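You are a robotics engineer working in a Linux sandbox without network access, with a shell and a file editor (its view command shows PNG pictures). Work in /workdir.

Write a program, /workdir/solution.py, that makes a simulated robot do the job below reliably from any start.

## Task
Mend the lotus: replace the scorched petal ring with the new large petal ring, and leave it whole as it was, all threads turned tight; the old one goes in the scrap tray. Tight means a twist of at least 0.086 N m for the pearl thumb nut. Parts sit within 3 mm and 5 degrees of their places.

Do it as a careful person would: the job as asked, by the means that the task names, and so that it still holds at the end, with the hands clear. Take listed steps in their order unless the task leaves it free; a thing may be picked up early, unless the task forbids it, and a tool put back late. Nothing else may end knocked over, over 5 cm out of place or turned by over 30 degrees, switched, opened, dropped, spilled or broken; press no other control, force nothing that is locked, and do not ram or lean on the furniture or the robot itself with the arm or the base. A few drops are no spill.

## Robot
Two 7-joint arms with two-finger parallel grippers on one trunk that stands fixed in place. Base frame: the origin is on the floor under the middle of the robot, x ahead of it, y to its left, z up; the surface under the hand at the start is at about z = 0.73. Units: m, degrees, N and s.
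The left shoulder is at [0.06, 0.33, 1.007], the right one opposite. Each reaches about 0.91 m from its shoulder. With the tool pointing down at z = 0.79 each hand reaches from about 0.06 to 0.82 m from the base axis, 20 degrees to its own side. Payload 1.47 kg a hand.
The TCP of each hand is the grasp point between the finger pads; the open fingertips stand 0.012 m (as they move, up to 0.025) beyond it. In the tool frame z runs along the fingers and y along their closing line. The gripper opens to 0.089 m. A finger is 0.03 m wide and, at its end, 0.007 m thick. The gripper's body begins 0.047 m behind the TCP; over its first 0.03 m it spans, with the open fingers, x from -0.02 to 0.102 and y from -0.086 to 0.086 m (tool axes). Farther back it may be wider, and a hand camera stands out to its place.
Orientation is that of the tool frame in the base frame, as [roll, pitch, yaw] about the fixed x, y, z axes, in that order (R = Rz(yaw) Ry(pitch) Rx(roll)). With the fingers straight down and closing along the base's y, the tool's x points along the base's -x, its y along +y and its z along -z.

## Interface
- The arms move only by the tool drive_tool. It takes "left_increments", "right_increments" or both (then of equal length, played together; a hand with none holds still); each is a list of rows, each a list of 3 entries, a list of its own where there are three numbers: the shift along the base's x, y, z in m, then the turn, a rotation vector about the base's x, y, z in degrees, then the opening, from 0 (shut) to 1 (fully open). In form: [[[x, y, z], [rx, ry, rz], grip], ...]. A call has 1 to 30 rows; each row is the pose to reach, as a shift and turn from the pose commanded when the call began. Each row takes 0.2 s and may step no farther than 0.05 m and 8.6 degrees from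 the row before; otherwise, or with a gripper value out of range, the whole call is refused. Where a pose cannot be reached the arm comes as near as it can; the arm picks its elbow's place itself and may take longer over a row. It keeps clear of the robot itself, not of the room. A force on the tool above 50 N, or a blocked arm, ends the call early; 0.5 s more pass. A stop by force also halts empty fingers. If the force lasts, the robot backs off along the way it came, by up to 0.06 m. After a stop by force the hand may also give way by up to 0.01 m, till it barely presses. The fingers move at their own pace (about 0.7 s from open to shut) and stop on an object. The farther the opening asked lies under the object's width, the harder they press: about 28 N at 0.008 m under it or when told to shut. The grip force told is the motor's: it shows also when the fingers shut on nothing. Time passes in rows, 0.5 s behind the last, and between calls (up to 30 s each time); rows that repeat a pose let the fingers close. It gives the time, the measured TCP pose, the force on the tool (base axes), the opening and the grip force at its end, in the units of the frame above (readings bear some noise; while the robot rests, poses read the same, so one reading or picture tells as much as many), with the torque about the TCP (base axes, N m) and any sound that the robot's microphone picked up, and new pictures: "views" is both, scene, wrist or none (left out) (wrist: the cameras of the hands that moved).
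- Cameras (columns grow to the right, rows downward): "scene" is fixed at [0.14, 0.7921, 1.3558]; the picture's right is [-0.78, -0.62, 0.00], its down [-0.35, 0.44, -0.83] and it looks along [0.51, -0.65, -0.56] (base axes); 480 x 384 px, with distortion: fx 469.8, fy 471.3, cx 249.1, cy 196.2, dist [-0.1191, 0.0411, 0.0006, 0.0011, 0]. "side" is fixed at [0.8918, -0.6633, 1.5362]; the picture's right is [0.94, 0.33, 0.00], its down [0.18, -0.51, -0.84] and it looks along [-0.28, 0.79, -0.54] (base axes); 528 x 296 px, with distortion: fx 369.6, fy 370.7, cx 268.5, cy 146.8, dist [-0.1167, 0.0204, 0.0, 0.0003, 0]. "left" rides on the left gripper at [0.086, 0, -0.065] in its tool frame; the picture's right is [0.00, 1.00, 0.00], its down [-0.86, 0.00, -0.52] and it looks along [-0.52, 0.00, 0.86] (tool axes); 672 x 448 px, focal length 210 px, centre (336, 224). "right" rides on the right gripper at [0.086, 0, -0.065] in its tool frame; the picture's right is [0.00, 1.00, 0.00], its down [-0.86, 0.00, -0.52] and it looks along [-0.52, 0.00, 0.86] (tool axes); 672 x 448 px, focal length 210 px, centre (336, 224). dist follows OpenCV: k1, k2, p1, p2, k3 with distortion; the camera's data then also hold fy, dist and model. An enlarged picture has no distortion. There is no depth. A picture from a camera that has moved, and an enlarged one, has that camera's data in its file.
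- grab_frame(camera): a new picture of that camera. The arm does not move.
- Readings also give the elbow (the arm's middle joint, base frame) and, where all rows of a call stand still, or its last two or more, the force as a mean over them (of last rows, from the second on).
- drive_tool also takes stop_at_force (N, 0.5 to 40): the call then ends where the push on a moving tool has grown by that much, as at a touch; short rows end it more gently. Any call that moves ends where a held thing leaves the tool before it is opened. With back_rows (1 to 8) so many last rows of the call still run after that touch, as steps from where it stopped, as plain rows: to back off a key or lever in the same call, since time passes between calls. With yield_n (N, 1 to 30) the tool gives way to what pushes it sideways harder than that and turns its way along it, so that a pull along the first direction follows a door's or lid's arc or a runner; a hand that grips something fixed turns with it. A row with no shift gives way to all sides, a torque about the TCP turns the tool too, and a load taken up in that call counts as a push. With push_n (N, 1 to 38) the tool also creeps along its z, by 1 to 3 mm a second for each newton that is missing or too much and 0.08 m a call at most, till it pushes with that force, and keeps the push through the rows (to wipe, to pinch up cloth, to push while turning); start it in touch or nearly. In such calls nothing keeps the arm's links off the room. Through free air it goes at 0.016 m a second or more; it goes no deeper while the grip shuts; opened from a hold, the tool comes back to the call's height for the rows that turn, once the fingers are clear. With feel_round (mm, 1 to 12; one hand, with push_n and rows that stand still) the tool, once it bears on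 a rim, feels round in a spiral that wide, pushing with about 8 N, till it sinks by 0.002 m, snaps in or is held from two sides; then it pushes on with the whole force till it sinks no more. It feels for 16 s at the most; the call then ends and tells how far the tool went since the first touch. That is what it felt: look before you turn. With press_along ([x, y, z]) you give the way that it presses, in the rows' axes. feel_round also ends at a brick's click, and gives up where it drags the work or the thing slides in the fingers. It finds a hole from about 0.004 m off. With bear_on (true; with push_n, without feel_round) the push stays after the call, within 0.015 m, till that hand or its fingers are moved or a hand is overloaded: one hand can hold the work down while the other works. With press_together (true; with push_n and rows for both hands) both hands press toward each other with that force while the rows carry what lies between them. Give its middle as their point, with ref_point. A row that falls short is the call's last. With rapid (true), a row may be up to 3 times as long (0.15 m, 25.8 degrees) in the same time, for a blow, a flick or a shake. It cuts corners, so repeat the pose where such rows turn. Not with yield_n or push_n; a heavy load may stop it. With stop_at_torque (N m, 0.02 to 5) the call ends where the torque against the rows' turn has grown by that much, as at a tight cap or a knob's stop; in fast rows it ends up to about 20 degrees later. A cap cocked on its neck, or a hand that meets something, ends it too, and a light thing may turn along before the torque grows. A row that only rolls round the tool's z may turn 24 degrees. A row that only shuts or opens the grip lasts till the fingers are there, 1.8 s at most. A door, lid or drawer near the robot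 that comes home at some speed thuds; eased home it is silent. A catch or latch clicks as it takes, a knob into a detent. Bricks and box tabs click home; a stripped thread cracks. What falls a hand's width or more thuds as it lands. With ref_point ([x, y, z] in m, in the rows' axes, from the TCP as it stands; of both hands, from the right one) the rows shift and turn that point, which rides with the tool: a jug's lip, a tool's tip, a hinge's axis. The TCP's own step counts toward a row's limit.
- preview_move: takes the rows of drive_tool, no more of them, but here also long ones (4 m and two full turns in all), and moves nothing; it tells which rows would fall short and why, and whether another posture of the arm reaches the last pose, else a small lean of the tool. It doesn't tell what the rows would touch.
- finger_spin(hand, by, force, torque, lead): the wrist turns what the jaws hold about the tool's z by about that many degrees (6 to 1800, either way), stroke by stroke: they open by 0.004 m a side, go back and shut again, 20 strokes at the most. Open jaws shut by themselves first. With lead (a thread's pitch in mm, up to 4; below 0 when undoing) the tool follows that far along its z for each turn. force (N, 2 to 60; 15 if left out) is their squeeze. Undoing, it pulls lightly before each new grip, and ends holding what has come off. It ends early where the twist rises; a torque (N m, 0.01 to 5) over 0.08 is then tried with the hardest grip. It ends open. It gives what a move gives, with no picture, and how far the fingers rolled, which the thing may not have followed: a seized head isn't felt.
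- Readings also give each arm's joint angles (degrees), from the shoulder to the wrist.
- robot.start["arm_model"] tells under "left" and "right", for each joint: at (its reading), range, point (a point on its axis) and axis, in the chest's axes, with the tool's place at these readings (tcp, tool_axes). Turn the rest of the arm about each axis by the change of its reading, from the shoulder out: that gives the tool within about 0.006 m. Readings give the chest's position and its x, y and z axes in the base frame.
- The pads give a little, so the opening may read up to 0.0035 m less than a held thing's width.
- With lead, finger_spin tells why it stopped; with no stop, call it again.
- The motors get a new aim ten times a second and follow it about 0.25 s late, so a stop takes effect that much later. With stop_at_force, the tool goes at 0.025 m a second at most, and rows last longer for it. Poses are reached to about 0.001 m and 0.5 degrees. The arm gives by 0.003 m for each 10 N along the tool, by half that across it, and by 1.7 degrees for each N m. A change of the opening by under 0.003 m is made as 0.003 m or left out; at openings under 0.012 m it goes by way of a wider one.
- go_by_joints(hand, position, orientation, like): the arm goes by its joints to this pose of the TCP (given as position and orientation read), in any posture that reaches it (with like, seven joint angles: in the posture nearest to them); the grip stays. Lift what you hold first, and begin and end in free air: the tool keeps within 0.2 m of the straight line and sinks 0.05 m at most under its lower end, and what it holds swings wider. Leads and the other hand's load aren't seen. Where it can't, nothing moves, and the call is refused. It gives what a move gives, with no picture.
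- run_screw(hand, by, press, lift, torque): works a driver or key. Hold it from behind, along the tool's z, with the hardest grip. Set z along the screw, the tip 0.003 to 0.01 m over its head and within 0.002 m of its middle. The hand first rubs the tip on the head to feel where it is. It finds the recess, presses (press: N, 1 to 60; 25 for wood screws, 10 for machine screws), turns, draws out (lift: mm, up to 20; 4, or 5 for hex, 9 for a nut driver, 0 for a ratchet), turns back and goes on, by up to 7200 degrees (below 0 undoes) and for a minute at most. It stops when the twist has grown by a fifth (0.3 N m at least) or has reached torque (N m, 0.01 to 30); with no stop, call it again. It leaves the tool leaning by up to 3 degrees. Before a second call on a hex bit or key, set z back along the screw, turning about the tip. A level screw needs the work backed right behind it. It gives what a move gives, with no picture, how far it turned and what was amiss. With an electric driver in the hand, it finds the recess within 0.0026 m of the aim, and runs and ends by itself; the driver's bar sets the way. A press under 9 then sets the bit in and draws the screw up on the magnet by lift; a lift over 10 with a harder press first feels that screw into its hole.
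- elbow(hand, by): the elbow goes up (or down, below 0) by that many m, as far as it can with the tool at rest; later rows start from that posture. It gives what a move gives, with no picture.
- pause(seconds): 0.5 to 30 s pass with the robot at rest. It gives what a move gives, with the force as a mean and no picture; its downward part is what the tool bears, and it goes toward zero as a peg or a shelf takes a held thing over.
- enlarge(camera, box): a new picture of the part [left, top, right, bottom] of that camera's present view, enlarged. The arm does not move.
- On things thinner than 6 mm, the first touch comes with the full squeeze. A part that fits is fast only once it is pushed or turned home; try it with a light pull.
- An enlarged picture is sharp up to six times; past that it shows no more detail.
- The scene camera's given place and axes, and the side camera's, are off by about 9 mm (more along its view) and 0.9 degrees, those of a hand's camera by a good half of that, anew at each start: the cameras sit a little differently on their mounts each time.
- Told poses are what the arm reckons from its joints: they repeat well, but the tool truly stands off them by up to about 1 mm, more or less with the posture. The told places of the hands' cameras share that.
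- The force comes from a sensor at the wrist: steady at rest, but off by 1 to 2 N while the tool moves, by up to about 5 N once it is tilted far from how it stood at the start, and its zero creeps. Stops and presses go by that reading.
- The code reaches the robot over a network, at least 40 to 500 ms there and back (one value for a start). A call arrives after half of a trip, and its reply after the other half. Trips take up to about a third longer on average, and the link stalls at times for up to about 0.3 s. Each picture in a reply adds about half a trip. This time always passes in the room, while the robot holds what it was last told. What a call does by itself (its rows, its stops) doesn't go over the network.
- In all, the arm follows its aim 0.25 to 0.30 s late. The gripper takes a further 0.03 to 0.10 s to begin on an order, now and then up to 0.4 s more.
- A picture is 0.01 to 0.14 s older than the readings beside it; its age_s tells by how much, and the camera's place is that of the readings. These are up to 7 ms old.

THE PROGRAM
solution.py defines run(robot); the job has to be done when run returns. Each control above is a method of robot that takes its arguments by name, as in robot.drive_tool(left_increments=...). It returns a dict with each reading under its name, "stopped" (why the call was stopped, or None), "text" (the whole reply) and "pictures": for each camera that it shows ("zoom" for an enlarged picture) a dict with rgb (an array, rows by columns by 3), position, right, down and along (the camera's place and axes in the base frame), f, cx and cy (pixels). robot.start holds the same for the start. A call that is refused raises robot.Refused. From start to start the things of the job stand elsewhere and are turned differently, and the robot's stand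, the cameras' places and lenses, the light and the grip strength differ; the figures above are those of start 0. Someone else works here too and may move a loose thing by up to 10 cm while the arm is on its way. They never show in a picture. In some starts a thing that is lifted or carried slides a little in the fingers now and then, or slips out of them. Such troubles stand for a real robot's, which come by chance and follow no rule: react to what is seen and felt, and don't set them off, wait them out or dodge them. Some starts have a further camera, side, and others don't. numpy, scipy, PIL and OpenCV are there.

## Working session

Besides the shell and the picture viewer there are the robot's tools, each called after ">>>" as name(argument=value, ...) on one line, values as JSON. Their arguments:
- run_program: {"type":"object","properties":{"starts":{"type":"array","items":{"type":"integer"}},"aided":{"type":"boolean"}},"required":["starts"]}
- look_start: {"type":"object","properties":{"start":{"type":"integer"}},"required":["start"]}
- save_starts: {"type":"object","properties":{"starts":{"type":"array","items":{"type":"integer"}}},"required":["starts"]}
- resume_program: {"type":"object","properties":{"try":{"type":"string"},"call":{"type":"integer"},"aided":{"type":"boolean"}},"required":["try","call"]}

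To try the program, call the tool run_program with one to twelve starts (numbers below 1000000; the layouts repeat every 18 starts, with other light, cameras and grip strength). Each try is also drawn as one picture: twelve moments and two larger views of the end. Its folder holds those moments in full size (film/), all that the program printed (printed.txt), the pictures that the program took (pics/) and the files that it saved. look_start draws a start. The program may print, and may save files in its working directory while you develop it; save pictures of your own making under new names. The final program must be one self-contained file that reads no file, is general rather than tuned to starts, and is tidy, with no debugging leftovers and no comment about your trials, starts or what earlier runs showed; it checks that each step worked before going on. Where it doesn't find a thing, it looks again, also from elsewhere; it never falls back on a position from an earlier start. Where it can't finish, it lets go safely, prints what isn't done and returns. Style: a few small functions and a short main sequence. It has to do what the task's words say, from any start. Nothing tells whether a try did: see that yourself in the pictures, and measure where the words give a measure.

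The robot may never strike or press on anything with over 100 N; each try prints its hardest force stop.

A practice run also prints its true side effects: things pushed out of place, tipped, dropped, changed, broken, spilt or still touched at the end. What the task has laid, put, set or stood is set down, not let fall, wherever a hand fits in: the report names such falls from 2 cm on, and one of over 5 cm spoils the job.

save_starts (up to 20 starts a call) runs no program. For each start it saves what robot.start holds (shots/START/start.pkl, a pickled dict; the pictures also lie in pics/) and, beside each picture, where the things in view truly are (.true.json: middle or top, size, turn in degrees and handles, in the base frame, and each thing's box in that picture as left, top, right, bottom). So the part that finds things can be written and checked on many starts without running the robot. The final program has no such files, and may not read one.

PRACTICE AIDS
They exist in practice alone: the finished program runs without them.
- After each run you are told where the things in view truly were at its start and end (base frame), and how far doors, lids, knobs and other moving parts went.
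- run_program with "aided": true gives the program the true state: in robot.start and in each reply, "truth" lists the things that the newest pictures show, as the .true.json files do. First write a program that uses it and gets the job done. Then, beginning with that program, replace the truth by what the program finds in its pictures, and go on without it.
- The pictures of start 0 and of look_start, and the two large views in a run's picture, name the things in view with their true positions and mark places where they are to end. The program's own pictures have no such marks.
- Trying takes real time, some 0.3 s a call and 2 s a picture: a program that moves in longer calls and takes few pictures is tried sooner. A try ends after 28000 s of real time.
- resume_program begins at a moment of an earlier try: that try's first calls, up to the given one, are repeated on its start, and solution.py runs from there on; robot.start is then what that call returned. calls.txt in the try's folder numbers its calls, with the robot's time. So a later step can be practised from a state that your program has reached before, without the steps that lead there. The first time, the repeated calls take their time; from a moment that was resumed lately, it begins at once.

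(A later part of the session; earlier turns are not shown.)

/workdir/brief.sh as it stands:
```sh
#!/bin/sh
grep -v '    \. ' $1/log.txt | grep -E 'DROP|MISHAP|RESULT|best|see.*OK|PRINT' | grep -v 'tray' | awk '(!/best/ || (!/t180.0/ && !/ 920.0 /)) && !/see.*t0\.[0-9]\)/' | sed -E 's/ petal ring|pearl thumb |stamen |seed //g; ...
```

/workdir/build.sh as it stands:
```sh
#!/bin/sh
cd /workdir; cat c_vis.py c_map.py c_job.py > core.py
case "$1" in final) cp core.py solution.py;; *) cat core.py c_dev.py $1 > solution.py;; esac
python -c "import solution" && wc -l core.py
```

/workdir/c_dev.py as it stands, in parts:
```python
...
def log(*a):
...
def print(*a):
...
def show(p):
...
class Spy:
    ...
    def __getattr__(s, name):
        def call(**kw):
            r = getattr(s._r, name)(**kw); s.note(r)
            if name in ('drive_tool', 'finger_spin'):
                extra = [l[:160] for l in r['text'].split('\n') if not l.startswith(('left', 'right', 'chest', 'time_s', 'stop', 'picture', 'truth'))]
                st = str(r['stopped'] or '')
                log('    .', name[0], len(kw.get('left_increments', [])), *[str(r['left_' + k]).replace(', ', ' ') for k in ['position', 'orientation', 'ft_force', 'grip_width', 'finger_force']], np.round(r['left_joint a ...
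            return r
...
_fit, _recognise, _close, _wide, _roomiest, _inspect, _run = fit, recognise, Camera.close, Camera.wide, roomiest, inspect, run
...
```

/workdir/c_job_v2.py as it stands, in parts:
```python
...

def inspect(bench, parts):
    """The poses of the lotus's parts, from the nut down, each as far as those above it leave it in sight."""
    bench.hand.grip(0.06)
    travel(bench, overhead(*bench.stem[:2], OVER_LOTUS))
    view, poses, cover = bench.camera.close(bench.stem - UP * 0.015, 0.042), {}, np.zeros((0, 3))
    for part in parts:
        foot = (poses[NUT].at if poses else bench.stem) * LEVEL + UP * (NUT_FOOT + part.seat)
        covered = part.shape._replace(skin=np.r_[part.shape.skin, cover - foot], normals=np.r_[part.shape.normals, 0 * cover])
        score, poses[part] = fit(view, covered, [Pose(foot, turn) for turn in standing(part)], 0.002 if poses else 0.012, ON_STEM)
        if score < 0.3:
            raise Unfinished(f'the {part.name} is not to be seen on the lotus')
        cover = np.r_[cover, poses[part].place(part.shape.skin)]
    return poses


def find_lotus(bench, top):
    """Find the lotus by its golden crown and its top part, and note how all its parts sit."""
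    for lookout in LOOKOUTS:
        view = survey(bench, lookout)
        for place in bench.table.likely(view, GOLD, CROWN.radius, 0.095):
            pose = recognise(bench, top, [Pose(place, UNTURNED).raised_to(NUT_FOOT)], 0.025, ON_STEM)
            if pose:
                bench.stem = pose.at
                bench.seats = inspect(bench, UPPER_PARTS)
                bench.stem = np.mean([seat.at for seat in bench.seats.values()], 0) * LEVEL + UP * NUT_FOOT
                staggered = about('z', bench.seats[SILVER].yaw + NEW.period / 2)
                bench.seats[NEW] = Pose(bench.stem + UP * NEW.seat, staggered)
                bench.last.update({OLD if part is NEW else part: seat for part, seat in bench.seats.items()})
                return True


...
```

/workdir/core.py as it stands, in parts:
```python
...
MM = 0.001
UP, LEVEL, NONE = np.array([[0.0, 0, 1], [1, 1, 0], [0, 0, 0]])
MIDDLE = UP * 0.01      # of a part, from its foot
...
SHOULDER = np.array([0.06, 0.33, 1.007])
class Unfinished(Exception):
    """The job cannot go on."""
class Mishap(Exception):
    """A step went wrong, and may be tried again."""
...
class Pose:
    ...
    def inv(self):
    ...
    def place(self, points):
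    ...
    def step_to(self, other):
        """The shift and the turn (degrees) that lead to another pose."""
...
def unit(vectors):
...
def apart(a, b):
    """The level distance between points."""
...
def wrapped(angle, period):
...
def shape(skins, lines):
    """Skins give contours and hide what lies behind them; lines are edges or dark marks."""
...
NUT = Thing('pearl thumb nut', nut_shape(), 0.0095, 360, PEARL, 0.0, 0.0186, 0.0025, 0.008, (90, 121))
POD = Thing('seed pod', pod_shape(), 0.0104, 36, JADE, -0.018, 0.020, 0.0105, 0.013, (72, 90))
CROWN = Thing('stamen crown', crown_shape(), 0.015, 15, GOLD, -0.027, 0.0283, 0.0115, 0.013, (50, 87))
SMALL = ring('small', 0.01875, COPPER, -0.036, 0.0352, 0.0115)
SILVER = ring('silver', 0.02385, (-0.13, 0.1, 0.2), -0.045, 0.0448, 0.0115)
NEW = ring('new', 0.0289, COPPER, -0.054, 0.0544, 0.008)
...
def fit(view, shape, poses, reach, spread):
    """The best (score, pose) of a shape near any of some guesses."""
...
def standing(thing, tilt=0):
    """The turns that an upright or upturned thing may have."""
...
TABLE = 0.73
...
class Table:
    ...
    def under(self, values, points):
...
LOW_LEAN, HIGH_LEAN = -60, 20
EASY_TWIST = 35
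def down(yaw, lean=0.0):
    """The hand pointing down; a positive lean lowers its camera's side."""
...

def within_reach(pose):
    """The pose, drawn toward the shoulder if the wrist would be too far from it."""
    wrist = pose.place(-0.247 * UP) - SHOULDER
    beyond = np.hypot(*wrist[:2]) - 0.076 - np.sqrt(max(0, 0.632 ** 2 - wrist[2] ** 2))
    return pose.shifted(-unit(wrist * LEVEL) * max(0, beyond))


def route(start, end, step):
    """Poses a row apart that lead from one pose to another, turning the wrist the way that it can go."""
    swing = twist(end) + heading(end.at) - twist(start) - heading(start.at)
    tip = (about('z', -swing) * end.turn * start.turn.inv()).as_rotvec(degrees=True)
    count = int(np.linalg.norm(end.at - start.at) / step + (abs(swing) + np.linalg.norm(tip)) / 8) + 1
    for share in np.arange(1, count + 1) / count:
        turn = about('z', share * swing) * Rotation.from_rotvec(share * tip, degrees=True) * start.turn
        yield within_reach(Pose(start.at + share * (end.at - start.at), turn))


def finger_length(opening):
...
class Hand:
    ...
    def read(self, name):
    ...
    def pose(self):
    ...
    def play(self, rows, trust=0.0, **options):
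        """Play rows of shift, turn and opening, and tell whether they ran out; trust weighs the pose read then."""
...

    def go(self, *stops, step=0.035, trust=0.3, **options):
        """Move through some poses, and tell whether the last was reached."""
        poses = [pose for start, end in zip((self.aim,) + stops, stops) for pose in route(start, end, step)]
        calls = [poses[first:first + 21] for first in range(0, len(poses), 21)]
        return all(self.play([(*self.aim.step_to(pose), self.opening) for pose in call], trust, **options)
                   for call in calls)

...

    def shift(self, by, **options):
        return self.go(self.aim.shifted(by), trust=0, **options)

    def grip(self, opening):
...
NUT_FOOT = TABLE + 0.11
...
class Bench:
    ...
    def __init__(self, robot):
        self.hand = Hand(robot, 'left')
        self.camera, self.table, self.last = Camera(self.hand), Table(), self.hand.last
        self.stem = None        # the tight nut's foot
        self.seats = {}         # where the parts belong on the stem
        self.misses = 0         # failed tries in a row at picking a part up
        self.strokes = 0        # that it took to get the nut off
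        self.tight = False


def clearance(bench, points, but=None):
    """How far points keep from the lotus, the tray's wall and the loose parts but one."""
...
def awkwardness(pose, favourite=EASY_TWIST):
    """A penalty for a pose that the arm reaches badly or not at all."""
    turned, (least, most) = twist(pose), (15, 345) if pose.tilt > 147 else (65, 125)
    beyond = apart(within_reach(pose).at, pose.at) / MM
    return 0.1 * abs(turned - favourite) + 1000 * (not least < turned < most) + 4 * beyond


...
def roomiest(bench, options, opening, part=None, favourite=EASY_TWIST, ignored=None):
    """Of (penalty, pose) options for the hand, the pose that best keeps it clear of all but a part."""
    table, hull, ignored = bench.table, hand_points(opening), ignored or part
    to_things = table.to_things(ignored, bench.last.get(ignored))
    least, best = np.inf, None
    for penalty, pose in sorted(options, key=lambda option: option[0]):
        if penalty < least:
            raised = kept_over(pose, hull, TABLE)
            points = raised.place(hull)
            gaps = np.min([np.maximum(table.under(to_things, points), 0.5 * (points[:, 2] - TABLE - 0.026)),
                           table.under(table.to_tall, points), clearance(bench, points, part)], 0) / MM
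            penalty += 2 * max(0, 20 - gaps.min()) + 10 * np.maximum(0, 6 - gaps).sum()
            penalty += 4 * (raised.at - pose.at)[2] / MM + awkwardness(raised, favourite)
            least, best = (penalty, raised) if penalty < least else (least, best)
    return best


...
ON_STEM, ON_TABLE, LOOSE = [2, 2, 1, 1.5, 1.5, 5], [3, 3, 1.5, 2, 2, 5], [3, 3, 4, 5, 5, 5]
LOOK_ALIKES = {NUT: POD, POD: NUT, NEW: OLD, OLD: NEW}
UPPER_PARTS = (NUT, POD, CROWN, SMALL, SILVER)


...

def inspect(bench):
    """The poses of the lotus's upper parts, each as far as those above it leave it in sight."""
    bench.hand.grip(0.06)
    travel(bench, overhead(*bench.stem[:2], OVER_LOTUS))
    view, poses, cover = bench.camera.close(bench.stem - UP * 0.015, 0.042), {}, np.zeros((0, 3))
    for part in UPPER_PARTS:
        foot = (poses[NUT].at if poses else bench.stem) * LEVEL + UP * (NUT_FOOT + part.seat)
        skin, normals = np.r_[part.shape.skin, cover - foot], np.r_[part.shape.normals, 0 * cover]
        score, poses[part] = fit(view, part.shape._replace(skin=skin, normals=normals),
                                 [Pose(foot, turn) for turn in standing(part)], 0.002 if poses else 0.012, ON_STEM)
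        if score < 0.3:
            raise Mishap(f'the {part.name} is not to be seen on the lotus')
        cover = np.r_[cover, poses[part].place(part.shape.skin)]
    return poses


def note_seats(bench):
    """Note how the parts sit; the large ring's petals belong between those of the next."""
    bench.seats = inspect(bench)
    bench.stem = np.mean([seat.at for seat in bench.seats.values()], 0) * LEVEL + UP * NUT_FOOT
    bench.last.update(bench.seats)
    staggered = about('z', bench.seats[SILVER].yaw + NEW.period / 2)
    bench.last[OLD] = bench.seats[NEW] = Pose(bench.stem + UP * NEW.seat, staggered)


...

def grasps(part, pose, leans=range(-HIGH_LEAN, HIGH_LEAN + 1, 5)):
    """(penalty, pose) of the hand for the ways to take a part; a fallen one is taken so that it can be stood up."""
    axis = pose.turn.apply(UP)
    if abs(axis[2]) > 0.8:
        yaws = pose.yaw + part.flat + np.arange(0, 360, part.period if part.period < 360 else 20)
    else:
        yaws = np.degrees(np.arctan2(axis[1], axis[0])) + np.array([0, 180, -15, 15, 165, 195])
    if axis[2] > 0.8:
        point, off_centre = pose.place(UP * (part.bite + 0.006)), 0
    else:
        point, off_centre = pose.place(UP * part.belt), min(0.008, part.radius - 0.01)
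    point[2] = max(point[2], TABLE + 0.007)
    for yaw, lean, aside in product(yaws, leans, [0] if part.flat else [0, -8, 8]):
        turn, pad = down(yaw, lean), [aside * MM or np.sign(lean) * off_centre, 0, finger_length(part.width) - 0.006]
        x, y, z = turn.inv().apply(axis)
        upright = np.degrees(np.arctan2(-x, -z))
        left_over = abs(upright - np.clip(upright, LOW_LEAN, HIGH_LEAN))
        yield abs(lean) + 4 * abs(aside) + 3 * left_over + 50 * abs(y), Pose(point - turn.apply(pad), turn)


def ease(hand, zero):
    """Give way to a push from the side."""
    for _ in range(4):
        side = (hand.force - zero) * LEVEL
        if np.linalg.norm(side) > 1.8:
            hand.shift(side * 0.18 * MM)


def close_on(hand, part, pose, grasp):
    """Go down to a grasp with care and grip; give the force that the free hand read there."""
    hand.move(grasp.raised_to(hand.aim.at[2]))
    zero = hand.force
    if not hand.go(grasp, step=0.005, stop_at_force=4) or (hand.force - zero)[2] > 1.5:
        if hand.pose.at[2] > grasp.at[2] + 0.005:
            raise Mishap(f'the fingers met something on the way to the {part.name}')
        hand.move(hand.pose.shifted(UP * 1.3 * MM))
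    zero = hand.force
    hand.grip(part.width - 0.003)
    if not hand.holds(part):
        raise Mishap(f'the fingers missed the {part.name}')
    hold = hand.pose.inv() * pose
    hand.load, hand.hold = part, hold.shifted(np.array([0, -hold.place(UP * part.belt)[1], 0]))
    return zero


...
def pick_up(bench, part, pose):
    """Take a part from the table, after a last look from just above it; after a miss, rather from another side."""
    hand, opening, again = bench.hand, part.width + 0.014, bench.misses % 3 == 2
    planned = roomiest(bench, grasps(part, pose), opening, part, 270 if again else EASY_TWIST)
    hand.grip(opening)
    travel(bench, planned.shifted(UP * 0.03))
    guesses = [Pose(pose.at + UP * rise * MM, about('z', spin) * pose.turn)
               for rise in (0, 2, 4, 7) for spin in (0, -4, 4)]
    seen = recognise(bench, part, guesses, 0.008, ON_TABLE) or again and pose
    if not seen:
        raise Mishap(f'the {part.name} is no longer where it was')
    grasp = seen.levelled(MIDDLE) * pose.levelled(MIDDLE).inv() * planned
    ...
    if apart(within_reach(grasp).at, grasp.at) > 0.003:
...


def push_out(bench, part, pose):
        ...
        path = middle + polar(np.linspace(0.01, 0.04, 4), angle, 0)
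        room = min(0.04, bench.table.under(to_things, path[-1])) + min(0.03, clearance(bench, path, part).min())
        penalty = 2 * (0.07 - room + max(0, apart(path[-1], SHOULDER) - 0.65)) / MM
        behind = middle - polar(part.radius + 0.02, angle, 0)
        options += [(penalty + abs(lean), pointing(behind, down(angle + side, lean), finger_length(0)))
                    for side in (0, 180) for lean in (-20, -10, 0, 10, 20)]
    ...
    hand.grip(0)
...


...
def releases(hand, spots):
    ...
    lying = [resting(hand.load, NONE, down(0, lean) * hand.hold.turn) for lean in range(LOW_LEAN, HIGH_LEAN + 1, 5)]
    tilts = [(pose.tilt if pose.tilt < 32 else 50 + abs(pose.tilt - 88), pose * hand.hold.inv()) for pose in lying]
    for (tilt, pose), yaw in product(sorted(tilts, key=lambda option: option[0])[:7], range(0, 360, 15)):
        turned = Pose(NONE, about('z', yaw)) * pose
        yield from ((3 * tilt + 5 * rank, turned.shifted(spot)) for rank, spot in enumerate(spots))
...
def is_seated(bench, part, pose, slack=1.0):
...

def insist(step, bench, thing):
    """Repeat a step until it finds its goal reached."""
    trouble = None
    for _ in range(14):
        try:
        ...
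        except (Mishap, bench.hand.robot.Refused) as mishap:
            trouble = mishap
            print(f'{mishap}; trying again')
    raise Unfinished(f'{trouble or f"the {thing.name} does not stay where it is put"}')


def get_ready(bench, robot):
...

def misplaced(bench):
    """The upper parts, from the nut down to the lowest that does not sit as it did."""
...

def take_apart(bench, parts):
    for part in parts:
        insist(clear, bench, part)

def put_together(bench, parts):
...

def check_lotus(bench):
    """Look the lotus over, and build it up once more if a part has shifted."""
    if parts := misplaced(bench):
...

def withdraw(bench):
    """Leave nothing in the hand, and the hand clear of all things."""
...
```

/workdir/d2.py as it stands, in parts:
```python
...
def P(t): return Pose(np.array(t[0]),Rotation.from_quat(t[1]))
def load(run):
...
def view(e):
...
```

```bash
cd /workdir && awk '$1>318 && $1<450' runs/020_start12/log.txt | grep -E -v ' NO |survey|wide|clear' | cut -c1-260 | head -64
```

```text
 318.8     . d 1 [0.5172 0.1852 0.7908] [-179.9 20.0 132.5] [0.2 -0.3 0.3] 0.0353 0.1  
 320.9     . d 6 [0.5179 0.1851 0.7617] [-179.9 20.0 132.5] [0.2 -0.4 0.3] 0.0353 0.1  
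 322.9     . d 2 [0.5179 0.1851 0.7619] [-179.9 20.0 132.5] [0.2 -0.3 0.4] 0.0202 18.3  
 323.9     . d 1 [0.5176 0.1851 0.7732] [-179.9 20.0 132.5] [0.2 -0.4 0.2] 0.0202 18.6  
 323.9 > park
 323.9   best (538.0 30.0 920.0 y-60.0 t180.0) twist 332 z [ 0. -0. -1.] awk 30 0.0s
 328.2     . d 16 [0.5372 0.0299 0.92] [-180.0 0.4 120.2] [-0.1 -0.4 -0.1] 0.0202 18.4 [52, 22, -24, 99, 10, 61, 146] 
 328.2 > set_down
 328.2   best (437.7 321.9 755.5 y120.0 t130.0) twist 121 z [ 0.38 -0.66 -0.64] awk 9 1.0s
 335.0     . d 21 [0.4377 0.3217 0.9203] [-179.9 -0.1 88.4] [-0.1 -0.3 -0.1] 0.0202 18.1 [51, -21, -47, 139, -18, 57, 105] 
 340.1     . d 21 [0.4376 0.3215 0.9196] [179.8 -14.2 -60.0] [0.0 -0.3 0.4] 0.0202 18.5 [70, -54, -68, 143, -44, 61, -28] 
 343.2     . d 10 [0.4389 0.3212 0.8822] [-178.9 -49.3 -61.6] [0.3 -0.1 0.4] 0.0202 18.7 [59, -77, -91, 155, -50, 37, -49] STOP stopped in row 8 (left hand): the arm was blocked (forearm on something outside); the commanded pose is now the measured the left fo
 343.2 PRINT the hand was held up on its way; trying again
 343.2 > recover seed pod
 343.2 > park
 343.2   best (540.0 36.0 920.0 y90.0 t180.0) twist 121 z [ 0.  0. -1.] awk 9 0.0s
 348.4     . d 21 [0.5327 0.0577 0.9192] [179.8 0.0 -87.8] [-0.3 -0.2 -0.3] 0.0202 18.4 [153, -38, -109, 101, -38, 70, -33]  hardest press of base, trunk or arm so far: 53 N
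 349.8     . d 2 [0.5396 0.0363 0.9203] [-179.9 0.1 -89.9] [-0.2 -0.5 0.0] 0.0202 18.1   hardest press of base, trunk or arm so far: 53 N
 349.8 > set_down
 349.8   best (437.7 321.9 755.5 y120.0 t130.0) twist 121 z [ 0.38 -0.66 -0.64] awk 9 0.9s
 356.9     . d 21 [0.4376 0.3219 0.8899] [-179.8 -50.0 -60.2] [0.5 -0.1 0.4] 0.0202 18.7 [57, -70, -89, 156, -39, 33, -56]  hardest press of base, trunk or arm so far: 53 N
 358.6     . d 4 [0.4374 0.3223 0.7691] [-180.0 -50.1 -59.8] [0.2 -0.3 0.5] 0.0202 18.0   hardest press of base, trunk or arm so far: 53 N
 360.9     . d 13 [0.4375 0.3218 0.7573] [179.9 -50.1 -59.8] [0.1 -0.2 1.1] 0.0202 18.6 [74, -68, -119, 152, -51, 14, -64] TOUCH hardest press of base, trunk or arm so far: 53 N
 362.4     . d 2 [0.4375 0.3218 0.7573] [179.9 -50.1 -59.8] [0.4 -0.2 0.5] 0.0324 0.1   hardest press of base, trunk or arm so far: 53 N
 363.5     . d 1 [0.4375 0.3217 0.7774] [179.9 -50.0 -59.8] [0.2 -0.1 0.5] 0.0324 0.1   hardest press of base, trunk or arm so far: 53 N
 363.5   best (447.9 303.9 920.0 y30.0 t180.0) twist 34 z [ 0.  0. -1.] awk 0 0.0s
 369.3     . d 21 [0.4474 0.303 0.9203] [179.9 -8.3 -135.5] [-0.2 -0.4 0.3] 0.0324 0.0 [92, -56, -74, 129, -46, 80, -95]  hardest press of base, trunk or arm so far: 53 N
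 371.7     . d 4 [0.4482 0.3045 0.9204] [-179.9 0.1 -149.8] [-0.3 -0.3 0.1] 0.0324 0.1   hardest press of base, trunk or arm so far: 53 N
 371.7   see 030 seed pod OK 0.56 (442.8 311.2 740.0 y124.1 t90.5) ERR -0.3 0.6 13.0 yaw -17.9 truetilt 90 n=280 3.8s
 371.7   best (442.8 311.2 920.0 y30.0 t180.0) twist 33 z [ 0.  0. -1.] awk 0 0.0s
 384.2     . d 3 [0.4429 0.3112 0.9204] [-179.9 0.1 -150.4] [0.0 -0.6 0.3] 0.0324 0.1   hardest press of base, trunk or arm so far: 53 N
 384.2 > pick_up seed pod
 384.2   best (432.0 327.1 758.1 y-55.9 t160.0) twist 305 z [ 0.19 -0.28 -0.94] awk 27 0.1s
 386.4     . d 2 [0.4428 0.311 0.9202] [-179.9 0.1 -150.4] [-0.1 -0.5 0.3] 0.0324 0.0   hardest press of base, trunk or arm so far: 53 N
 391.4     . d 21 [0.4427 0.3117 0.9196] [180.0 0.0 17.9] [-0.1 -0.2 0.4] 0.0324 0.1 [64, -25, -58, 138, -25, 59, 41]  hardest press of base, trunk or arm so far: 53 N
 396.4     . d 21 [0.4323 0.3275 0.7879] [179.9 19.9 124.0] [0.1 0.1 0.4] 0.0324 0.1 [82, -16, -91, 157, 8, 14, 106]  hardest press of base, trunk or arm so far: 53 N
 396.4   see 032 seed pod OK 0.59 (443.6 311.3 739.7 y124.0 t90.0) ERR 0.6 0.7 12.7 yaw -18.0 truetilt 90 n=12 0.9s
 398.7     . d 1 [0.4323 0.3268 0.7882] [179.8 19.9 124.0] [0.1 -0.1 0.5] 0.0324 0.1   hardest press of base, trunk or arm so far: 53 N
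 401.3     . d 7 [0.4326 0.327 0.7586] [179.8 19.9 124.0] [-0.2 -0.3 0.9] 0.0324 0.1  TOUCH hardest press of base, trunk or arm so far: 53 N
 402.3     . d 1 [0.4327 0.3269 0.7595] [179.8 19.9 124.0] [-0.1 -0.1 0.4] 0.0324 0.0   hardest press of base, trunk or arm so far: 53 N
 404.0     . d 2 [0.4329 0.327 0.7595] [179.8 19.9 124.0] [-0.1 -0.3 0.2] 0.0202 18.3   hardest press of base, trunk or arm so far: 53 N
 405.0     . d 1 [0.4326 0.327 0.7722] [179.8 19.9 124.0] [0.0 -0.2 0.2] 0.0202 18.4   hardest press of base, trunk or arm so far: 53 N
 405.0 > park
 405.0   best (568.0 48.0 920.0 y-90.0 t180.0) twist 299 z [-0. -0. -1.] awk 26 0.0s
 410.3     . d 21 [0.569 0.0481 0.9205] [179.7 5.3 91.4] [0.0 -0.2 0.1] 0.0202 18.3 [67, 30, -49, 96, 30, 64, 101]  hardest press of base, trunk or arm so far: 53 N
 411.5     . d 2 [0.5681 0.0483 0.9196] [-179.9 0.0 90.2] [0.3 -0.5 0.1] 0.0202 18.6   hardest press of base, trunk or arm so far: 53 N
 411.5 > set_down
 411.5   best (402.0 200.0 753.9 y90.0 t120.0) twist 111 z [-0.   -0.87 -0.5 ] awk 8 0.8s
 418.4     . d 21 [0.4021 0.1999 0.92] [-179.7 0.1 -3.7] [0.0 -0.3 0.4] 0.0202 18.4 [96, -45, -65, 139, -43, 71, 53]  hardest press of base, trunk or arm so far: 53 N
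 423.2     . d 21 [0.4026 0.2001 0.9208] [-179.2 -28.1 -90.7] [0.0 0.0 0.0] 0.0202 18.2 [90, -81, -72, 145, -55, 69, -36] STOP stopped in row 17 (left hand): the arm was blocked (forearm on something outside); the commanded pose is now the measure the left for
 423.2 PRINT the hand was held up on its way; trying again
 423.2 > recover seed pod
 423.2 > park
 423.2   best (554.0 50.0 920.0 y75.0 t180.0) twist 105 z [ 0.  0. -1.] awk 7 0.0s
 427.1     . d 14 [0.5542 0.0497 0.9201] [-180.0 -0.2 -105.0] [-0.2 -0.1 0.1] 0.0202 18.8 [153, -57, -96, 93, -57, 83, -42]  hardest press of base, trunk or arm so far: 53 N
 427.1 > set_down
 427.1   best (402.0 200.0 753.9 y90.0 t120.0) twist 111 z [-0.   -0.87 -0.5 ] awk 8 0.6s
 433.2     . d 21 [0.4025 0.2006 0.9197] [179.9 -33.8 -90.0] [-0.3 -0.4 0.1] 0.0202 18.2 [86, -81, -75, 146, -51, 64, -41] STOP stopped in row 15 (left hand): the arm was blocked (forearm on something outside); the commanded pose is now the measure the left fo
 433.2 PRINT the hand was held up on its way; trying again
 433.2 > recover seed pod
 433.2 > park
 433.2   best (554.0 50.0 920.0 y75.0 t180.0) twist 105 z [ 0.  0. -1.] awk 7 0.0s
 437.0     . d 14 [0.5545 0.05 0.9196] [179.9 0.1 -105.0] [-0.4 -0.2 0.2] 0.0202 18.7 [154, -54, -99, 94, -54, 81, -44]  hardest press of base, trunk or arm so far: 53 N
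 437.0 > set_down
```

```bash
cd /workdir && export OMP_NUM_THREADS=1; awk '$1>235 && $1<1100' runs/020_start7/log.txt | grep -E 'see .*OK|best|TOUCH|STOP|DROP|push_out' | grep -v 'best.*920.0' | sed -E 's/n=[0-9]+ [0-9.]+s//; s/ERR.*truetilt/tt/; s/\[[-0-9, ]+\] TOUCH/TOUCH/' | cut -c1-120 | head -48; grep -E 'new petal ring OK|tray OK' runs/020_start7/log.txt | cut -c1-90 | head -5
```

```text
 235.2   see 020 seed pod OK 0.62 (502.2 82.0 739.5 y-15.5 t90.1) tt 90 
 248.1   best (500.6 78.6 757.2 y179.6 t160.0) twist 209 z [ 0.34 -0.   -0.94] awk 17 0.2s
 257.7   see 022 seed pod OK 0.65 (504.2 82.9 740.8 y-16.1 t90.2) tt 90 
 261.4     . d 6 [0.5026 0.0795 0.782] [179.9 -20.0 -1.1] [-0.3 -0.2 0.3] 0.0353 0.1  TOUCH
 271.4   see 024 seed pod OK 0.60 (501.8 82.0 740.0 y-15.6 t90.0) tt 90 
 277.0   best (500.2 78.6 757.2 y179.4 t160.0) twist 209 z [ 0.34 -0.   -0.94] awk 17 0.3s
 286.7   see 026 seed pod OK 0.66 (504.4 82.8 741.0 y-16.2 t90.2) tt 90 
 290.2     . d 6 [0.503 0.0789 0.7824] [179.9 -20.3 -1.0] [-0.3 -0.9 0.7] 0.0331 0.1  TOUCH
 300.3   see 028 seed pod OK 0.60 (502.0 82.2 739.9 y-15.6 t90.1) tt 90 
 307.5 > push_out seed pod
 307.5   best (541.3 54.6 761.1 y140.0 t160.0) twist 170 z [-0.26  0.22 -0.94] awk 13 0.5s
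 321.6     . d 12 [0.519 0.0722 0.7617] [-179.9 20.0 -40.2] [-0.4 -0.7 -0.4] 0.0 22.5 TOUCH
 351.6   see 036 seed pod OK 0.64 (485.6 96.3 737.8 y-34.2 t75.3) tt 75 
 364.6   best (482.4 94.3 757.2 y154.3 t160.0) twist 183 z [ 0.31 -0.15 -0.94] awk 15 0.2s
 373.5   see 038 seed pod OK 0.79 (488.2 97.4 738.0 y-35.4 t75.4) tt 75 
 377.5     . d 6 [0.485 0.0962 0.7694] [-180.0 -20.0 -26.8] [-1.6 -0.1 0.6] 0.0347 0.1  TOUCH
 386.9   see 040 seed pod OK 0.60 (488.0 95.4 740.6 y-40.4 t90.4) tt 90 
 393.8   best (485.2 93.0 757.2 y154.7 t160.0) twist 184 z [ 0.31 -0.15 -0.94] awk 15 0.2s
 401.8   see 042 seed pod OK 0.64 (490.3 95.6 741.2 y-41.0 t90.5) tt 90 
 405.6     . d 6 [0.4884 0.093 0.7729] [179.8 -19.9 -25.8] [-0.8 0.6 1.1] 0.0347 0.2  TOUCH
 415.0   see 044 seed pod OK 0.58 (488.1 95.4 740.4 y-40.7 t90.6) tt 90 
 421.9 > push_out seed pod
 421.9   best (478.9 68.9 762.2 y50.0 t170.0) twist 82 z [-0.11 -0.13 -0.98] awk 5 0.4s
 431.7     . d 12 [0.4865 0.078 0.7628] [179.8 -10.1 -130.3] [-1.3 -0.9 0.0] 0.0 22.6 TOUCH
 441.3   see 047 seed pod OK 0.45 (501.4 92.0 737.5 y47.9 t73.6) tt 90 
 448.2   best (503.3 88.7 757.2 y62.8 t160.0) twist 91 z [ 0.16  0.3  -0.94] awk 6 0.3s
 504.8   see 060 seed pod OK 0.51 (491.8 98.2 740.5 y-42.7 t89.6) tt 90 
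 519.3   best (488.8 95.9 757.2 y152.2 t160.0) twist 181 z [ 0.3  -0.16 -0.94] awk 15 0.3s
 527.4   see 062 seed pod OK 0.75 (494.3 99.5 740.6 y-43.4 t90.2) tt 90 
 531.1     . d 7 [0.4916 0.0974 0.7736] [179.9 -19.8 -28.6] [-1.3 0.2 0.2] 0.0347 0.0  TOUCH
 605.9   see 077 seed pod OK 0.61 (491.3 98.0 740.0 y-42.8 t90.0) tt 90 
 614.2 > push_out seed pod
 614.2   best (481.9 71.2 762.2 y50.0 t170.0) twist 82 z [-0.11 -0.13 -0.98] awk 5 0.5s
 624.0     . d 12 [0.4871 0.0764 0.763] [-179.9 -10.2 -130.0] [-1.1 0.1 -0.1] 0.0 22.9 TOUCH
 633.8   see 080 seed pod OK 0.61 (490.8 97.1 740.6 y-41.0 t90.5) tt 90 
 640.7   best (487.9 94.8 757.2 y154.2 t160.0) twist 183 z [ 0.31 -0.15 -0.94] awk 15 0.3s
 649.7   see 082 seed pod OK 0.69 (493.1 97.1 741.5 y-41.2 t90.4) tt 90 
 653.5     . d 6 [0.4904 0.0954 0.7724] [180.0 -20.1 -25.9] [-1.1 0.6 0.3] 0.0347 0.0  TOUCH
 662.8   see 084 seed pod OK 0.62 (490.9 96.8 740.6 y-40.9 t90.5) tt 90 
 670.2   best (488.1 94.5 757.2 y154.2 t160.0) twist 183 z [ 0.31 -0.15 -0.94] awk 15 0.3s
 678.1   see 086 seed pod OK 0.57 (493.1 97.3 741.1 y-41.3 t90.3) tt 90 
 681.9     . d 6 [0.4896 0.095 0.772] [-179.9 -19.9 -26.2] [-0.7 0.5 0.1] 0.0347 0.0  TOUCH
 691.4   see 088 seed pod OK 0.62 (490.6 96.9 740.5 y-41.0 t90.4) tt 90 
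 698.6 > push_out seed pod
 698.6   best (481.4 70.4 762.2 y50.0 t170.0) twist 82 z [-0.11 -0.13 -0.98] awk 5 0.4s
 708.5     . d 12 [0.4865 0.0768 0.7626] [179.7 -10.0 -129.9] [-1.5 -0.3 0.0] 0.0 22.8 TOUCH
 756.1   see 098 seed pod OK 0.51 (492.4 98.5 740.3 y-42.5 t90.3) tt 90 
 765.2   best (489.5 96.3 757.2 y152.5 t160.0) twist 181 z [ 0.3  -0.16 -0.94] awk 15 0.3s
  26.3   see 006 new petal ring OK 0.63 (524.0 281.4 729.6 y38.0 t0.2) ERR -0.0 0.4 -2.4 y
  30.2   see 008 scrap tray OK 0.00 (494.2 -5.3 730.0 y36.8 t0.0) ERR -0.8 -1.3 0.0 yaw 0.
 178.6   see 014 new petal ring OK 0.67 (524.0 280.7 730.5 y38.0 t0.1) ERR -0.0 -0.3 -1.5 
 187.0   see 016 new petal ring OK 0.65 (523.8 280.6 732.3 y38.0 t0.0) ERR -0.2 -0.4 0.3 y
1416.3   see 194 new petal ring OK 0.68 (445.7 95.6 728.3 y14.3 t0.2) ERR -0.3 -0.4 -1.7 y
```

```bash
cd /workdir && export OMP_NUM_THREADS=1; cp c_job.py c_job_v3.py; python - <<'E'
s=open('c_job.py').read()
def rep(a,b,n=1):
    global s
    assert s.count(a)>=1,a
    s=s.replace(a,b)
def block(start,end,new):
    global s
    a=s.index(start); b=s.index(end,a); s=s[:a]+new+s[b:]

rep('''def within_reach(pose):
    """The pose, drawn toward the shoulder if the wrist would be too far from it."""
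    wrist = pose.place(-0.247 * UP) - SHOULDER
''','''def to_wrist(pose):
    return pose.place(-0.247 * UP) - SHOULDER


def within_reach(pose):
    """The pose, drawn toward the shoulder if the wrist would be too far from it."""
    wrist = to_wrist(pose)
''')
rep("def route(start, end, step):","def route(start, end, step=0.035):")
block("    def go(self, *stops","    def shift(self","""    def follow(self, poses, trust=0.3, **options):
        return self.play([(*self.aim.step_to(pose), self.opening) for pose in poses], trust, **options)

    def go(self, goal, step=0.035, **options):
        \"\"\"Move to a pose nearby, and tell whether it was reached.\"\"\"
        return self.follow(route(self.aim, goal, step), **options)

    def move(self, *stops):
        \"\"\"Move through some poses in free air.\"\"\"
        poses = [pose for start, end in zip((self.aim,) + stops, stops) for pose in route(start, end)]
        for first in range(0, len(poses), 18):
            if len(stops) > 1:
                self.mind_elbow()
            if not self.follow(poses[first:first + 18]):
                raise Mishap('the hand was held up on its way')

    def mind_elbow(self):
        \"\"\"Raise the elbow if it has wandered toward the chest.\"\"\"
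        if (self.read('elbow') - SHOULDER) @ unit(np.cross(to_wrist(self.pose), UP)) > 0.06:
            self.reply = self.robot.elbow(hand=self.side, by=0.25)

""")
rep('''        self.misses = 0         # failed tries in a row at picking a part up
''','''        self.failures = []      # poses of the hand at which something went wrong
        self.misses = 0         # failed tries in a row at picking a part up
''')
rep('''    beyond = apart(within_reach(pose).at, pose.at) / MM
    return 0.1 * abs(turned - favourite) + 1000 * (not least < turned < most) + 4 * beyond
''','''    beyond, folded = apart(within_reach(pose).at, pose.at), max(0, 0.38 - np.linalg.norm(to_wrist(pose)))
    return 0.1 * abs(turned - favourite) + 1000 * (not least < turned < most) + (4 * beyond + folded) / MM


def likeness(pose, other):
    shift, turn = pose.step_to(other)
    return max(0, 1 - np.linalg.norm(turn) / 40) * (np.linalg.norm(shift) < 0.07)
''')
rep('''            penalty += 4 * (raised.at - pose.at)[2] / MM + awkwardness(raised, favourite)
''','''            penalty += 4 * (raised.at - pose.at)[2] / MM + awkwardness(raised, favourite)
            penalty += 150 * sum(likeness(raised, failure) for failure in bench.failures[-12:])
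''')
rep('''UPPER_PARTS = (NUT, POD, CROWN, SMALL, SILVER)
''','''UPPER_PARTS, SOLID_PARTS = (NUT, POD, CROWN, SMALL, SILVER), (NUT, POD)
''')
rep('''def inspect(bench):
    """The poses of the lotus's upper parts, each as far as those above it leave it in sight."""''','''def inspect(bench, parts):
    """The poses of the lotus's parts from the top down, each as far as those above it leave it in sight."""''')
rep("    for part in UPPER_PARTS:\n        foot","    for part in parts:\n        foot")
rep("bench.seats = inspect(bench)","bench.seats = inspect(bench, UPPER_PARTS)")
block("def grasps","def ease",'''def grasps(part, pose, leans=range(-HIGH_LEAN, HIGH_LEAN + 1, 5)):
    """(penalty, pose) of the hand for the ways to take a part; a fallen one is best taken so as to be stood up."""
    axis = pose.turn.apply(UP)
    if abs(axis[2]) > 0.8:
        yaws = pose.yaw + part.flat + np.arange(0, 360, part.period if part.period < 360 else 20)
    else:
        sides = [0, 180, -15, 15, 165, 195] + [90, 270] * (part in SOLID_PARTS)
        yaws = np.degrees(np.arctan2(axis[1], axis[0])) + sides
    height, off_centre = (part.bite + 0.006, 0) if axis[2] > 0.8 else (part.belt, min(0.008, part.radius - 0.01))
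    for yaw, lean, aside in product(yaws, leans, [0] if part.flat else [0, -8, 8]):
        turn, pad = down(yaw, lean), [aside * MM or np.sign(lean) * off_centre, 0, finger_length(part.width) - 0.006]
        x, y, z = turn.inv().apply(axis)
        upright, by_its_ends = np.degrees(np.arctan2(-x, -z)), abs(y) > 0.7
        left_over = 50 if by_its_ends else abs(upright - np.clip(upright, LOW_LEAN, HIGH_LEAN))
        point = pose.place(MIDDLE if by_its_ends else UP * height)
        point[2] = max(point[2], TABLE + 0.007)
        yield abs(lean) + 4 * abs(aside) + 3 * left_over + 50 * abs(y), Pose(point - turn.apply(pad), turn)


''')
rep("    hand.grip(part.width - 0.003)\n","    hand.grip(part.width - (0.005 if part in SOLID_PARTS else 0.003))\n")
rep('''    """Take a part from the table, after a last look from just above it; after a miss, rather from another side."""
    hand, opening, again = bench.hand, part.width + 0.014, bench.misses % 3 == 2
    planned = roomiest(bench, grasps(part, pose), opening, part, 270 if again else EASY_TWIST)
''','''    """Take a part from the table, after a last look from just above it, where a neighbour may hide it."""
    hand, opening = bench.hand, part.width + 0.014
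    planned = roomiest(bench, grasps(part, pose), opening, part)
''')
rep("ON_TABLE) or again and pose","ON_TABLE) or bench.misses > 1 and pose")
rep('''        room = min(0.04, bench.table.under(to_things, path[-1])) + min(0.03, clearance(bench, path, part).min())
        penalty = 2 * (0.07 - room + max(0, apart(path[-1], SHOULDER) - 0.65)) / MM
''','''        room = min(0.04, bench.table.under(to_things, path[-1])) + min(0.03, clearance(bench, path, part).min())
        into_base = max(0, min(0.08, apart(middle, bench.stem)) - apart(path, bench.stem).min())
        penalty = 2 * (0.07 - room + 50 * into_base + max(0, apart(path[-1], SHOULDER) - 0.65)) / MM
''')
rep('''    tilts = [(pose.tilt if pose.tilt < 32 else 50 + abs(pose.tilt - 88), pose * hand.hold.inv()) for pose in lying]
''','''    tilts = [(pose.tilt if pose.tilt < 32 else 50 + abs(pose.tilt - 88), pose * hand.hold.inv()) for pose in lying]
    tilts = [(tilt + (180 - pose.tilt) / 10, pose) for tilt, pose in tilts]
''')
rep('''def insist(step, bench, thing):
    """Repeat a step until it finds its goal reached."""
    trouble = None
    for _ in range(14):''','''def insist(step, bench, thing, tries=16):
    """Repeat a step until it finds its goal reached."""
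    trouble = None
    for _ in range(tries):''')
rep('''            trouble = mishap
            print(f'{mishap}; trying again')
    raise Unfinished(f'{trouble or f"the {thing.name} does not stay where it is put"}')
''','''            trouble = mishap
            bench.failures.append(bench.hand.aim)
            print(f'{mishap}; trying again')
    raise Unfinished(trouble or f'the {thing.name} does not stay where it is put')
''')
block("def misplaced","def take_apart","")
block("def check_lotus","def withdraw",'''def check_lotus(bench, lowest):
    """Look the lotus over down to some part, and put on anew what has shifted; True once nothing has."""
    poses = inspect(bench, UPPER_PARTS + (lowest,))
    wrong = [k for k, (part, pose) in enumerate(poses.items()) if not is_seated(bench, part, pose, 1.5)]
    parts = list(poses)[:max(wrong, default=-1) + 1]
    take_apart(bench, parts)
    put_together(bench, parts[::-1])
    return not parts


''')
rep("        check_lotus(bench)\n","        insist(check_lotus, bench, NEW, tries=3)\n")
open('c_job.py','w').write(s)
s=open('c_dev.py').read()
s=s.replace("def inspect(bench):\n    out = _inspect(bench)","def inspect(bench, parts):\n    out = _inspect(bench, parts)").replace("if name in ('drive_tool', 'finger_spin'):","if name in ('drive_tool', 'finger_spin', 'elbow'):").replace("> 8 else ''","> 8 or name == 'elbow' else ''")
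open('c_dev.py','w').write(s)
E
./build.sh x_slide.py; awk 'length>120' core.py
cat > g4.py <<'E'
from d2 import *
import types
for r in sorted(glob.glob('runs/01[67]*/log.pkl')):
    L=load(r[:-8]); es=[e for e in L if len(e['fits'])==5 and 'thing' not in e]
    if len(es)<2: continue
    e=es[-1]; v=view(e); cover=np.zeros((0,3))
    for th,f in zip(UPPER_PARTS,e['fits']): cover=np.r_[cover,P(f[1:]).place(th.shape.skin)]
    foot=e['fits'][0][1]*LEVEL+UP*(NUT_FOOT+NEW.seat)
    s,p=fit(v,NEW.shape._replace(skin=np.r_[NEW.shape.skin,cover-foot],normals=np.r_[NEW.shape.normals,0*cover]),[Pose(foot,t) for t in standing(NEW)],0.002,ON_STEM)
    print(r[5:-8],round(s,2),show(p),'dyaw',round(wrapped(p.yaw-P(es[0]['fits'][4][1:]).yaw-22.5,45),1),'dz',round((p.at[2]-foot[2])*1000,1),[round(f[0],2) for f in e['fits']])
E
python g4.py
```

```text
1298 core.py
016_start14 0.57 (647.9 130.1 785.8 y45.0 t0.8) dyaw 0.1 dz -0.2 [np.float64(0.76), np.float64(0.67), np.float64(0.55), np.float64(0.48), np.float64(0.56)]
016_start20 0.58 (646.4 78.4 785.8 y0.3 t0.0) dyaw 0.2 dz -0.2 [np.float64(0.76), np.float64(0.77), np.float64(0.55), np.float64(0.48), np.float64(0.59)]
016_start21 0.61 (647.2 129.8 785.5 y44.8 t0.2) dyaw -0.2 dz -0.5 [np.float64(0.77), np.float64(0.73), np.float64(0.55), np.float64(0.51), np.float64(0.59)]
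016_start23 0.54 (648.3 79.7 786.3 y0.3 t1.2) dyaw 0.3 dz 0.3 [np.float64(0.78), np.float64(0.6), np.float64(0.48), np.float64(0.46), np.float64(0.54)]
016_start25 0.55 (547.0 130.2 785.9 y44.9 t0.7) dyaw -0.0 dz -0.1 [np.float64(0.77), np.float64(0.65), np.float64(0.5), np.float64(0.51), np.float64(0.55)]
016_start26 0.57 (547.7 80.3 785.4 y-0.3 t0.3) dyaw -0.3 dz -0.6 [np.float64(0.83), np.float64(0.71), np.float64(0.55), np.float64(0.53), np.float64(0.59)]
016_start27 0.56 (545.8 130.3 785.0 y44.7 t0.1) dyaw -0.2 dz -1.0 [np.float64(0.77), np.float64(0.68), np.float64(0.56), np.float64(0.5), np.float64(0.58)]
016_start29 0.58 (647.2 129.2 785.3 y-0.1 t0.9) dyaw -0.1 dz -0.7 [np.float64(0.78), np.float64(0.7), np.float64(0.53), np.float64(0.49), np.float64(0.54)]
016_start30 0.56 (597.3 180.3 785.2 y44.9 t0.7) dyaw -0.0 dz -0.8 [np.float64(0.78), np.float64(0.7), np.float64(0.56), np.float64(0.48), np.float64(0.57)]
016_start31 0.51 (597.7 79.8 785.4 y44.6 t0.5) dyaw -0.3 dz -0.6 [np.float64(0.77), np.float64(0.64), np.float64(0.51), np.float64(0.48), np.float64(0.54)]
016_start4 0.49 (597.9 80.4 786.4 y0.0 t0.5) dyaw 0.1 dz 0.4 [np.float64(0.71), np.float64(0.68), np.float64(0.54), np.float64(0.44), np.float64(0.52)]
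017_start1 0.55 (696.6 79.5 785.3 y0.1 t1.0) dyaw 0.2 dz -0.7 [np.float64(0.75), np.float64(0.71), np.float64(0.53), np.float64(0.52), np.float64(0.54)]
017_start14 0.56 (647.6 129.7 785.8 y0.3 t0.7) dyaw 0.3 dz -0.2 [np.float64(0.75), np.float64(0.65), np.float64(0.52), np.float64(0.48), np.float64(0.56)]
017_start17 0.54 (548.1 179.9 785.4 y0.1 t1.1) dyaw 0.2 dz -0.6 [np.float64(0.74), np.float64(0.61), np.float64(0.47), np.float64(0.42), np.float64(0.52)]
017_start31 0.5 (597.7 79.8 785.5 y0.1 t0.4) dyaw 0.1 dz -0.5 [np.float64(0.8), np.float64(0.65), np.float64(0.52), np.float64(0.49), np.float64(0.55)]
```

>>> run_program(starts=[7,12], aided=true)

```text
start 7: the program ran to its end; ended at 840 s after 431 calls; force stops 0; side effects: none; picture: runs/021_start7/film.png
truly, at the start (base frame, m): large petal ring middle [0.524, 0.281, 0.741], turned 83.0 degrees; silver petal ring middle [0.548, 0.13, 0.804], turned -67.0 degrees; small petal ring middle [0.548, 0.13, 0.813], turned -90.0 degrees; gilt stamen crown middle [0.548, 0.13, 0.822], turned -67.0 degrees; jade seed pod middle [0.548, 0.13, 0.831], turned -90.0 degrees; pearl thumb nut middle [0.548, 0.13, 0.851], turned -90.0 degrees; scorched petal ring middle [0.548, 0.13, 0.795], turned -90.0 degrees; scrap dish top [0.495, -0.004, 0.734], turned -54.0 degrees; scrap tray middle [0.495, -0.004, 0.742], turned -54.0 degrees; long roller middle [0.525, -0.191, 0.761], turned -180.0 degrees; short roller middle [0.597, -0.18, 0.761], turned -180.0 degrees; roller rest middle [0.56, -0.19, 0.746], turned -90.0 degrees
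truly, at the end (base frame, m): large petal ring middle [0.443, 0.086, 0.739], turned 42.0 degrees; silver petal ring middle [0.548, 0.13, 0.804], turned -67.0 degrees; small petal ring middle [0.548, 0.13, 0.813], turned -90.0 degrees; gilt stamen crown middle [0.413, 0.179, 0.739], turned -45.0 degrees; jade seed pod middle [0.317, 0.062, 0.739], turned 135.0 degrees; pearl thumb nut middle [0.344, 0.141, 0.741], turned -109.0 degrees; scorched petal ring middle [0.548, 0.13, 0.795], turned -90.0 degrees; scrap dish top [0.496, -0.005, 0.734], turned -54.0 degrees; long roller middle [0.525, -0.191, 0.761], turned -180.0 degrees; scrap tray middle [0.496, -0.005, 0.742], turned -54.0 degrees; roller rest middle [0.56, -0.19, 0.746], turned -90.0 degrees; short roller middle [0.597, -0.18, 0.761], turned -180.0 degrees; lotus leaflet middle [0.868, 0.191, 0.863], turned -91.0 degrees
253.8 the seed pod is no longer where it was; trying again
422.2 the seed pod is no longer where it was; trying again

start 12: the program ran to its end; ended at 933 s after 425 calls; force stops 0; side effects: none; picture: runs/021_start12/film.png
truly, at the start (base frame, m): large petal ring middle [0.642, 0.389, 0.741], turned 131.0 degrees; silver petal ring middle [0.598, 0.18, 0.804], turned -67.0 degrees; small petal ring middle [0.598, 0.18, 0.813], turned -90.0 degrees; gilt stamen crown middle [0.598, 0.18, 0.822], turned -67.0 degrees; jade seed pod middle [0.598, 0.18, 0.831], turned -90.0 degrees; pearl thumb nut middle [0.598, 0.18, 0.851], turned -90.0 degrees; scorched petal ring middle [0.598, 0.18, 0.795], turned -90.0 degrees; scrap dish top [0.708, 0.061, 0.734], turned -110.0 degrees; long roller middle [0.575, -0.141, 0.761], turned -180.0 degrees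; short roller middle [0.647, -0.13, 0.761], turned -180.0 degrees; roller rest middle [0.61, -0.14, 0.746], turned -90.0 degrees; scrap tray middle [0.708, 0.061, 0.742], turned -110.0 degrees; bronze bearing middle [0.733, -0.07, 0.739], turned -90.0 degrees; white nylon saddle middle [0.733, -0.14, 0.749], turned -90.0 degrees
truly, at the end (base frame, m): large petal ring middle [0.526, 0.095, 0.739], turned 142.0 degrees; silver petal ring middle [0.598, 0.18, 0.804], turned -67.0 degrees; small petal ring middle [0.598, 0.18, 0.813], turned -90.0 degrees; gilt stamen crown middle [0.448, 0.157, 0.739], turned -45.0 degrees; jade seed pod middle [0.455, 0.239, 0.739], turned 118.0 degrees; pearl thumb nut middle [0.413, 0.316, 0.741], turned -18.0 degrees; scorched petal ring middle [0.598, 0.18, 0.795], turned -90.0 degrees; scrap dish top [0.708, 0.061, 0.734], turned -110.0 degrees; scrap tray middle [0.708, 0.061, 0.742], turned -110.0 degrees; long roller middle [0.575, -0.141, 0.761], turned -180.0 degrees
339.1 the seed pod is no longer where it was; trying again
```

```bash
cd /workdir && grep -h -B1 '    \. e' runs/021_start*/log.txt | cut -c1-200 | head -24; grep -c '    \. e' runs/021_start*/log.txt; grep -h 'best' runs/021_start*/log.txt | grep -E 't1[2-4][0-9]\.' | cut -c1-100; ./build.sh x_drop.py
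```

```text
 165.1 > survey
 166.8     . e 0 [0.5976 0.1801 0.8789] [-180.0 0.0 129.3] [0.0 -0.1 0.0] 0.0184 22.8 [39, 24, -26, 103, 13, 56, 136] 
--
 212.8   best (523.5 108.7 760.7 y45.0 t180.0) twist 71 z [ 0.  0. -1.] awk 4 0.2s
 214.2     . e 0 [0.6417 0.3883 0.7736] [-180.0 0.1 -116.7] [0.1 -0.1 -0.1] 0.0544 18.5 [10, 38, -18, 100, 15, 45, -132] 
--
 632.5 > survey
 634.0     . e 0 [0.4532 0.2587 0.7841] [-179.8 -60.2 -90.2] [0.1 -0.1 0.1] 0.0324 0.1 [-4, 26, -14, 131, 67, 74, -158]  hardest press of base, trunk or arm so far: 57 N
--
 299.2 > survey
 300.4     . e 0 [0.4095 0.2651 0.7769] [-179.7 -55.0 -120.4] [-0.4 0.0 -0.3] 0.0324 0.2 [8, 30, -22, 122, 46, 82, -165] 
--
 515.7 > survey
 517.0     . e 0 [0.3226 0.077 0.7754] [-180.0 -59.9 -119.7] [-0.8 0.4 -0.3] 0.032 0.0 [32, 23, -18, 139, 70, 72, -162] 
runs/021_start12/log.txt:3
runs/021_start7/log.txt:2
 471.3   best (384.0 185.3 754.4 y90.0 t120.0) twist 114 z [-0.   -0.87 -0.5 ] awk 32 0.8s
 528.0   best (456.0 238.0 780.0 y60.0 t120.0) twist 73 z [-0.43 -0.75 -0.5 ] awk 4 0.1s
 622.4   best (453.2 258.3 763.9 y90.0 t120.0) twist 100 z [-0.   -0.87 -0.5 ] awk 7 0.1s
 670.4   best (426.0 90.0 780.0 y90.0 t120.0) twist 123 z [-0.   -0.87 -0.5 ] awk 9 0.1s
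 806.0   best (410.0 328.3 755.5 y90.0 t130.0) twist 90 z [-0.   -0.77 -0.64] awk 6 1.0s
 289.5   best (409.4 265.3 754.7 y60.0 t125.0) twist 70 z [-0.41 -0.71 -0.57] awk 4 0.5s
 338.5   best (350.0 124.0 780.0 y30.0 t120.0) twist 65 z [-0.75 -0.43 -0.5 ] awk 3 0.1s
 505.6   best (322.6 76.9 753.9 y60.0 t120.0) twist 104 z [-0.43 -0.75 -0.5 ] awk 7 0.6s
 552.6   best (398.0 244.0 780.0 y60.0 t120.0) twist 74 z [-0.43 -0.75 -0.5 ] awk 4 0.1s
 724.8   best (346.0 152.8 756.0 y60.0 t135.0) twist 92 z [-0.35 -0.61 -0.71] awk 6 1.0s
1298 core.py
```

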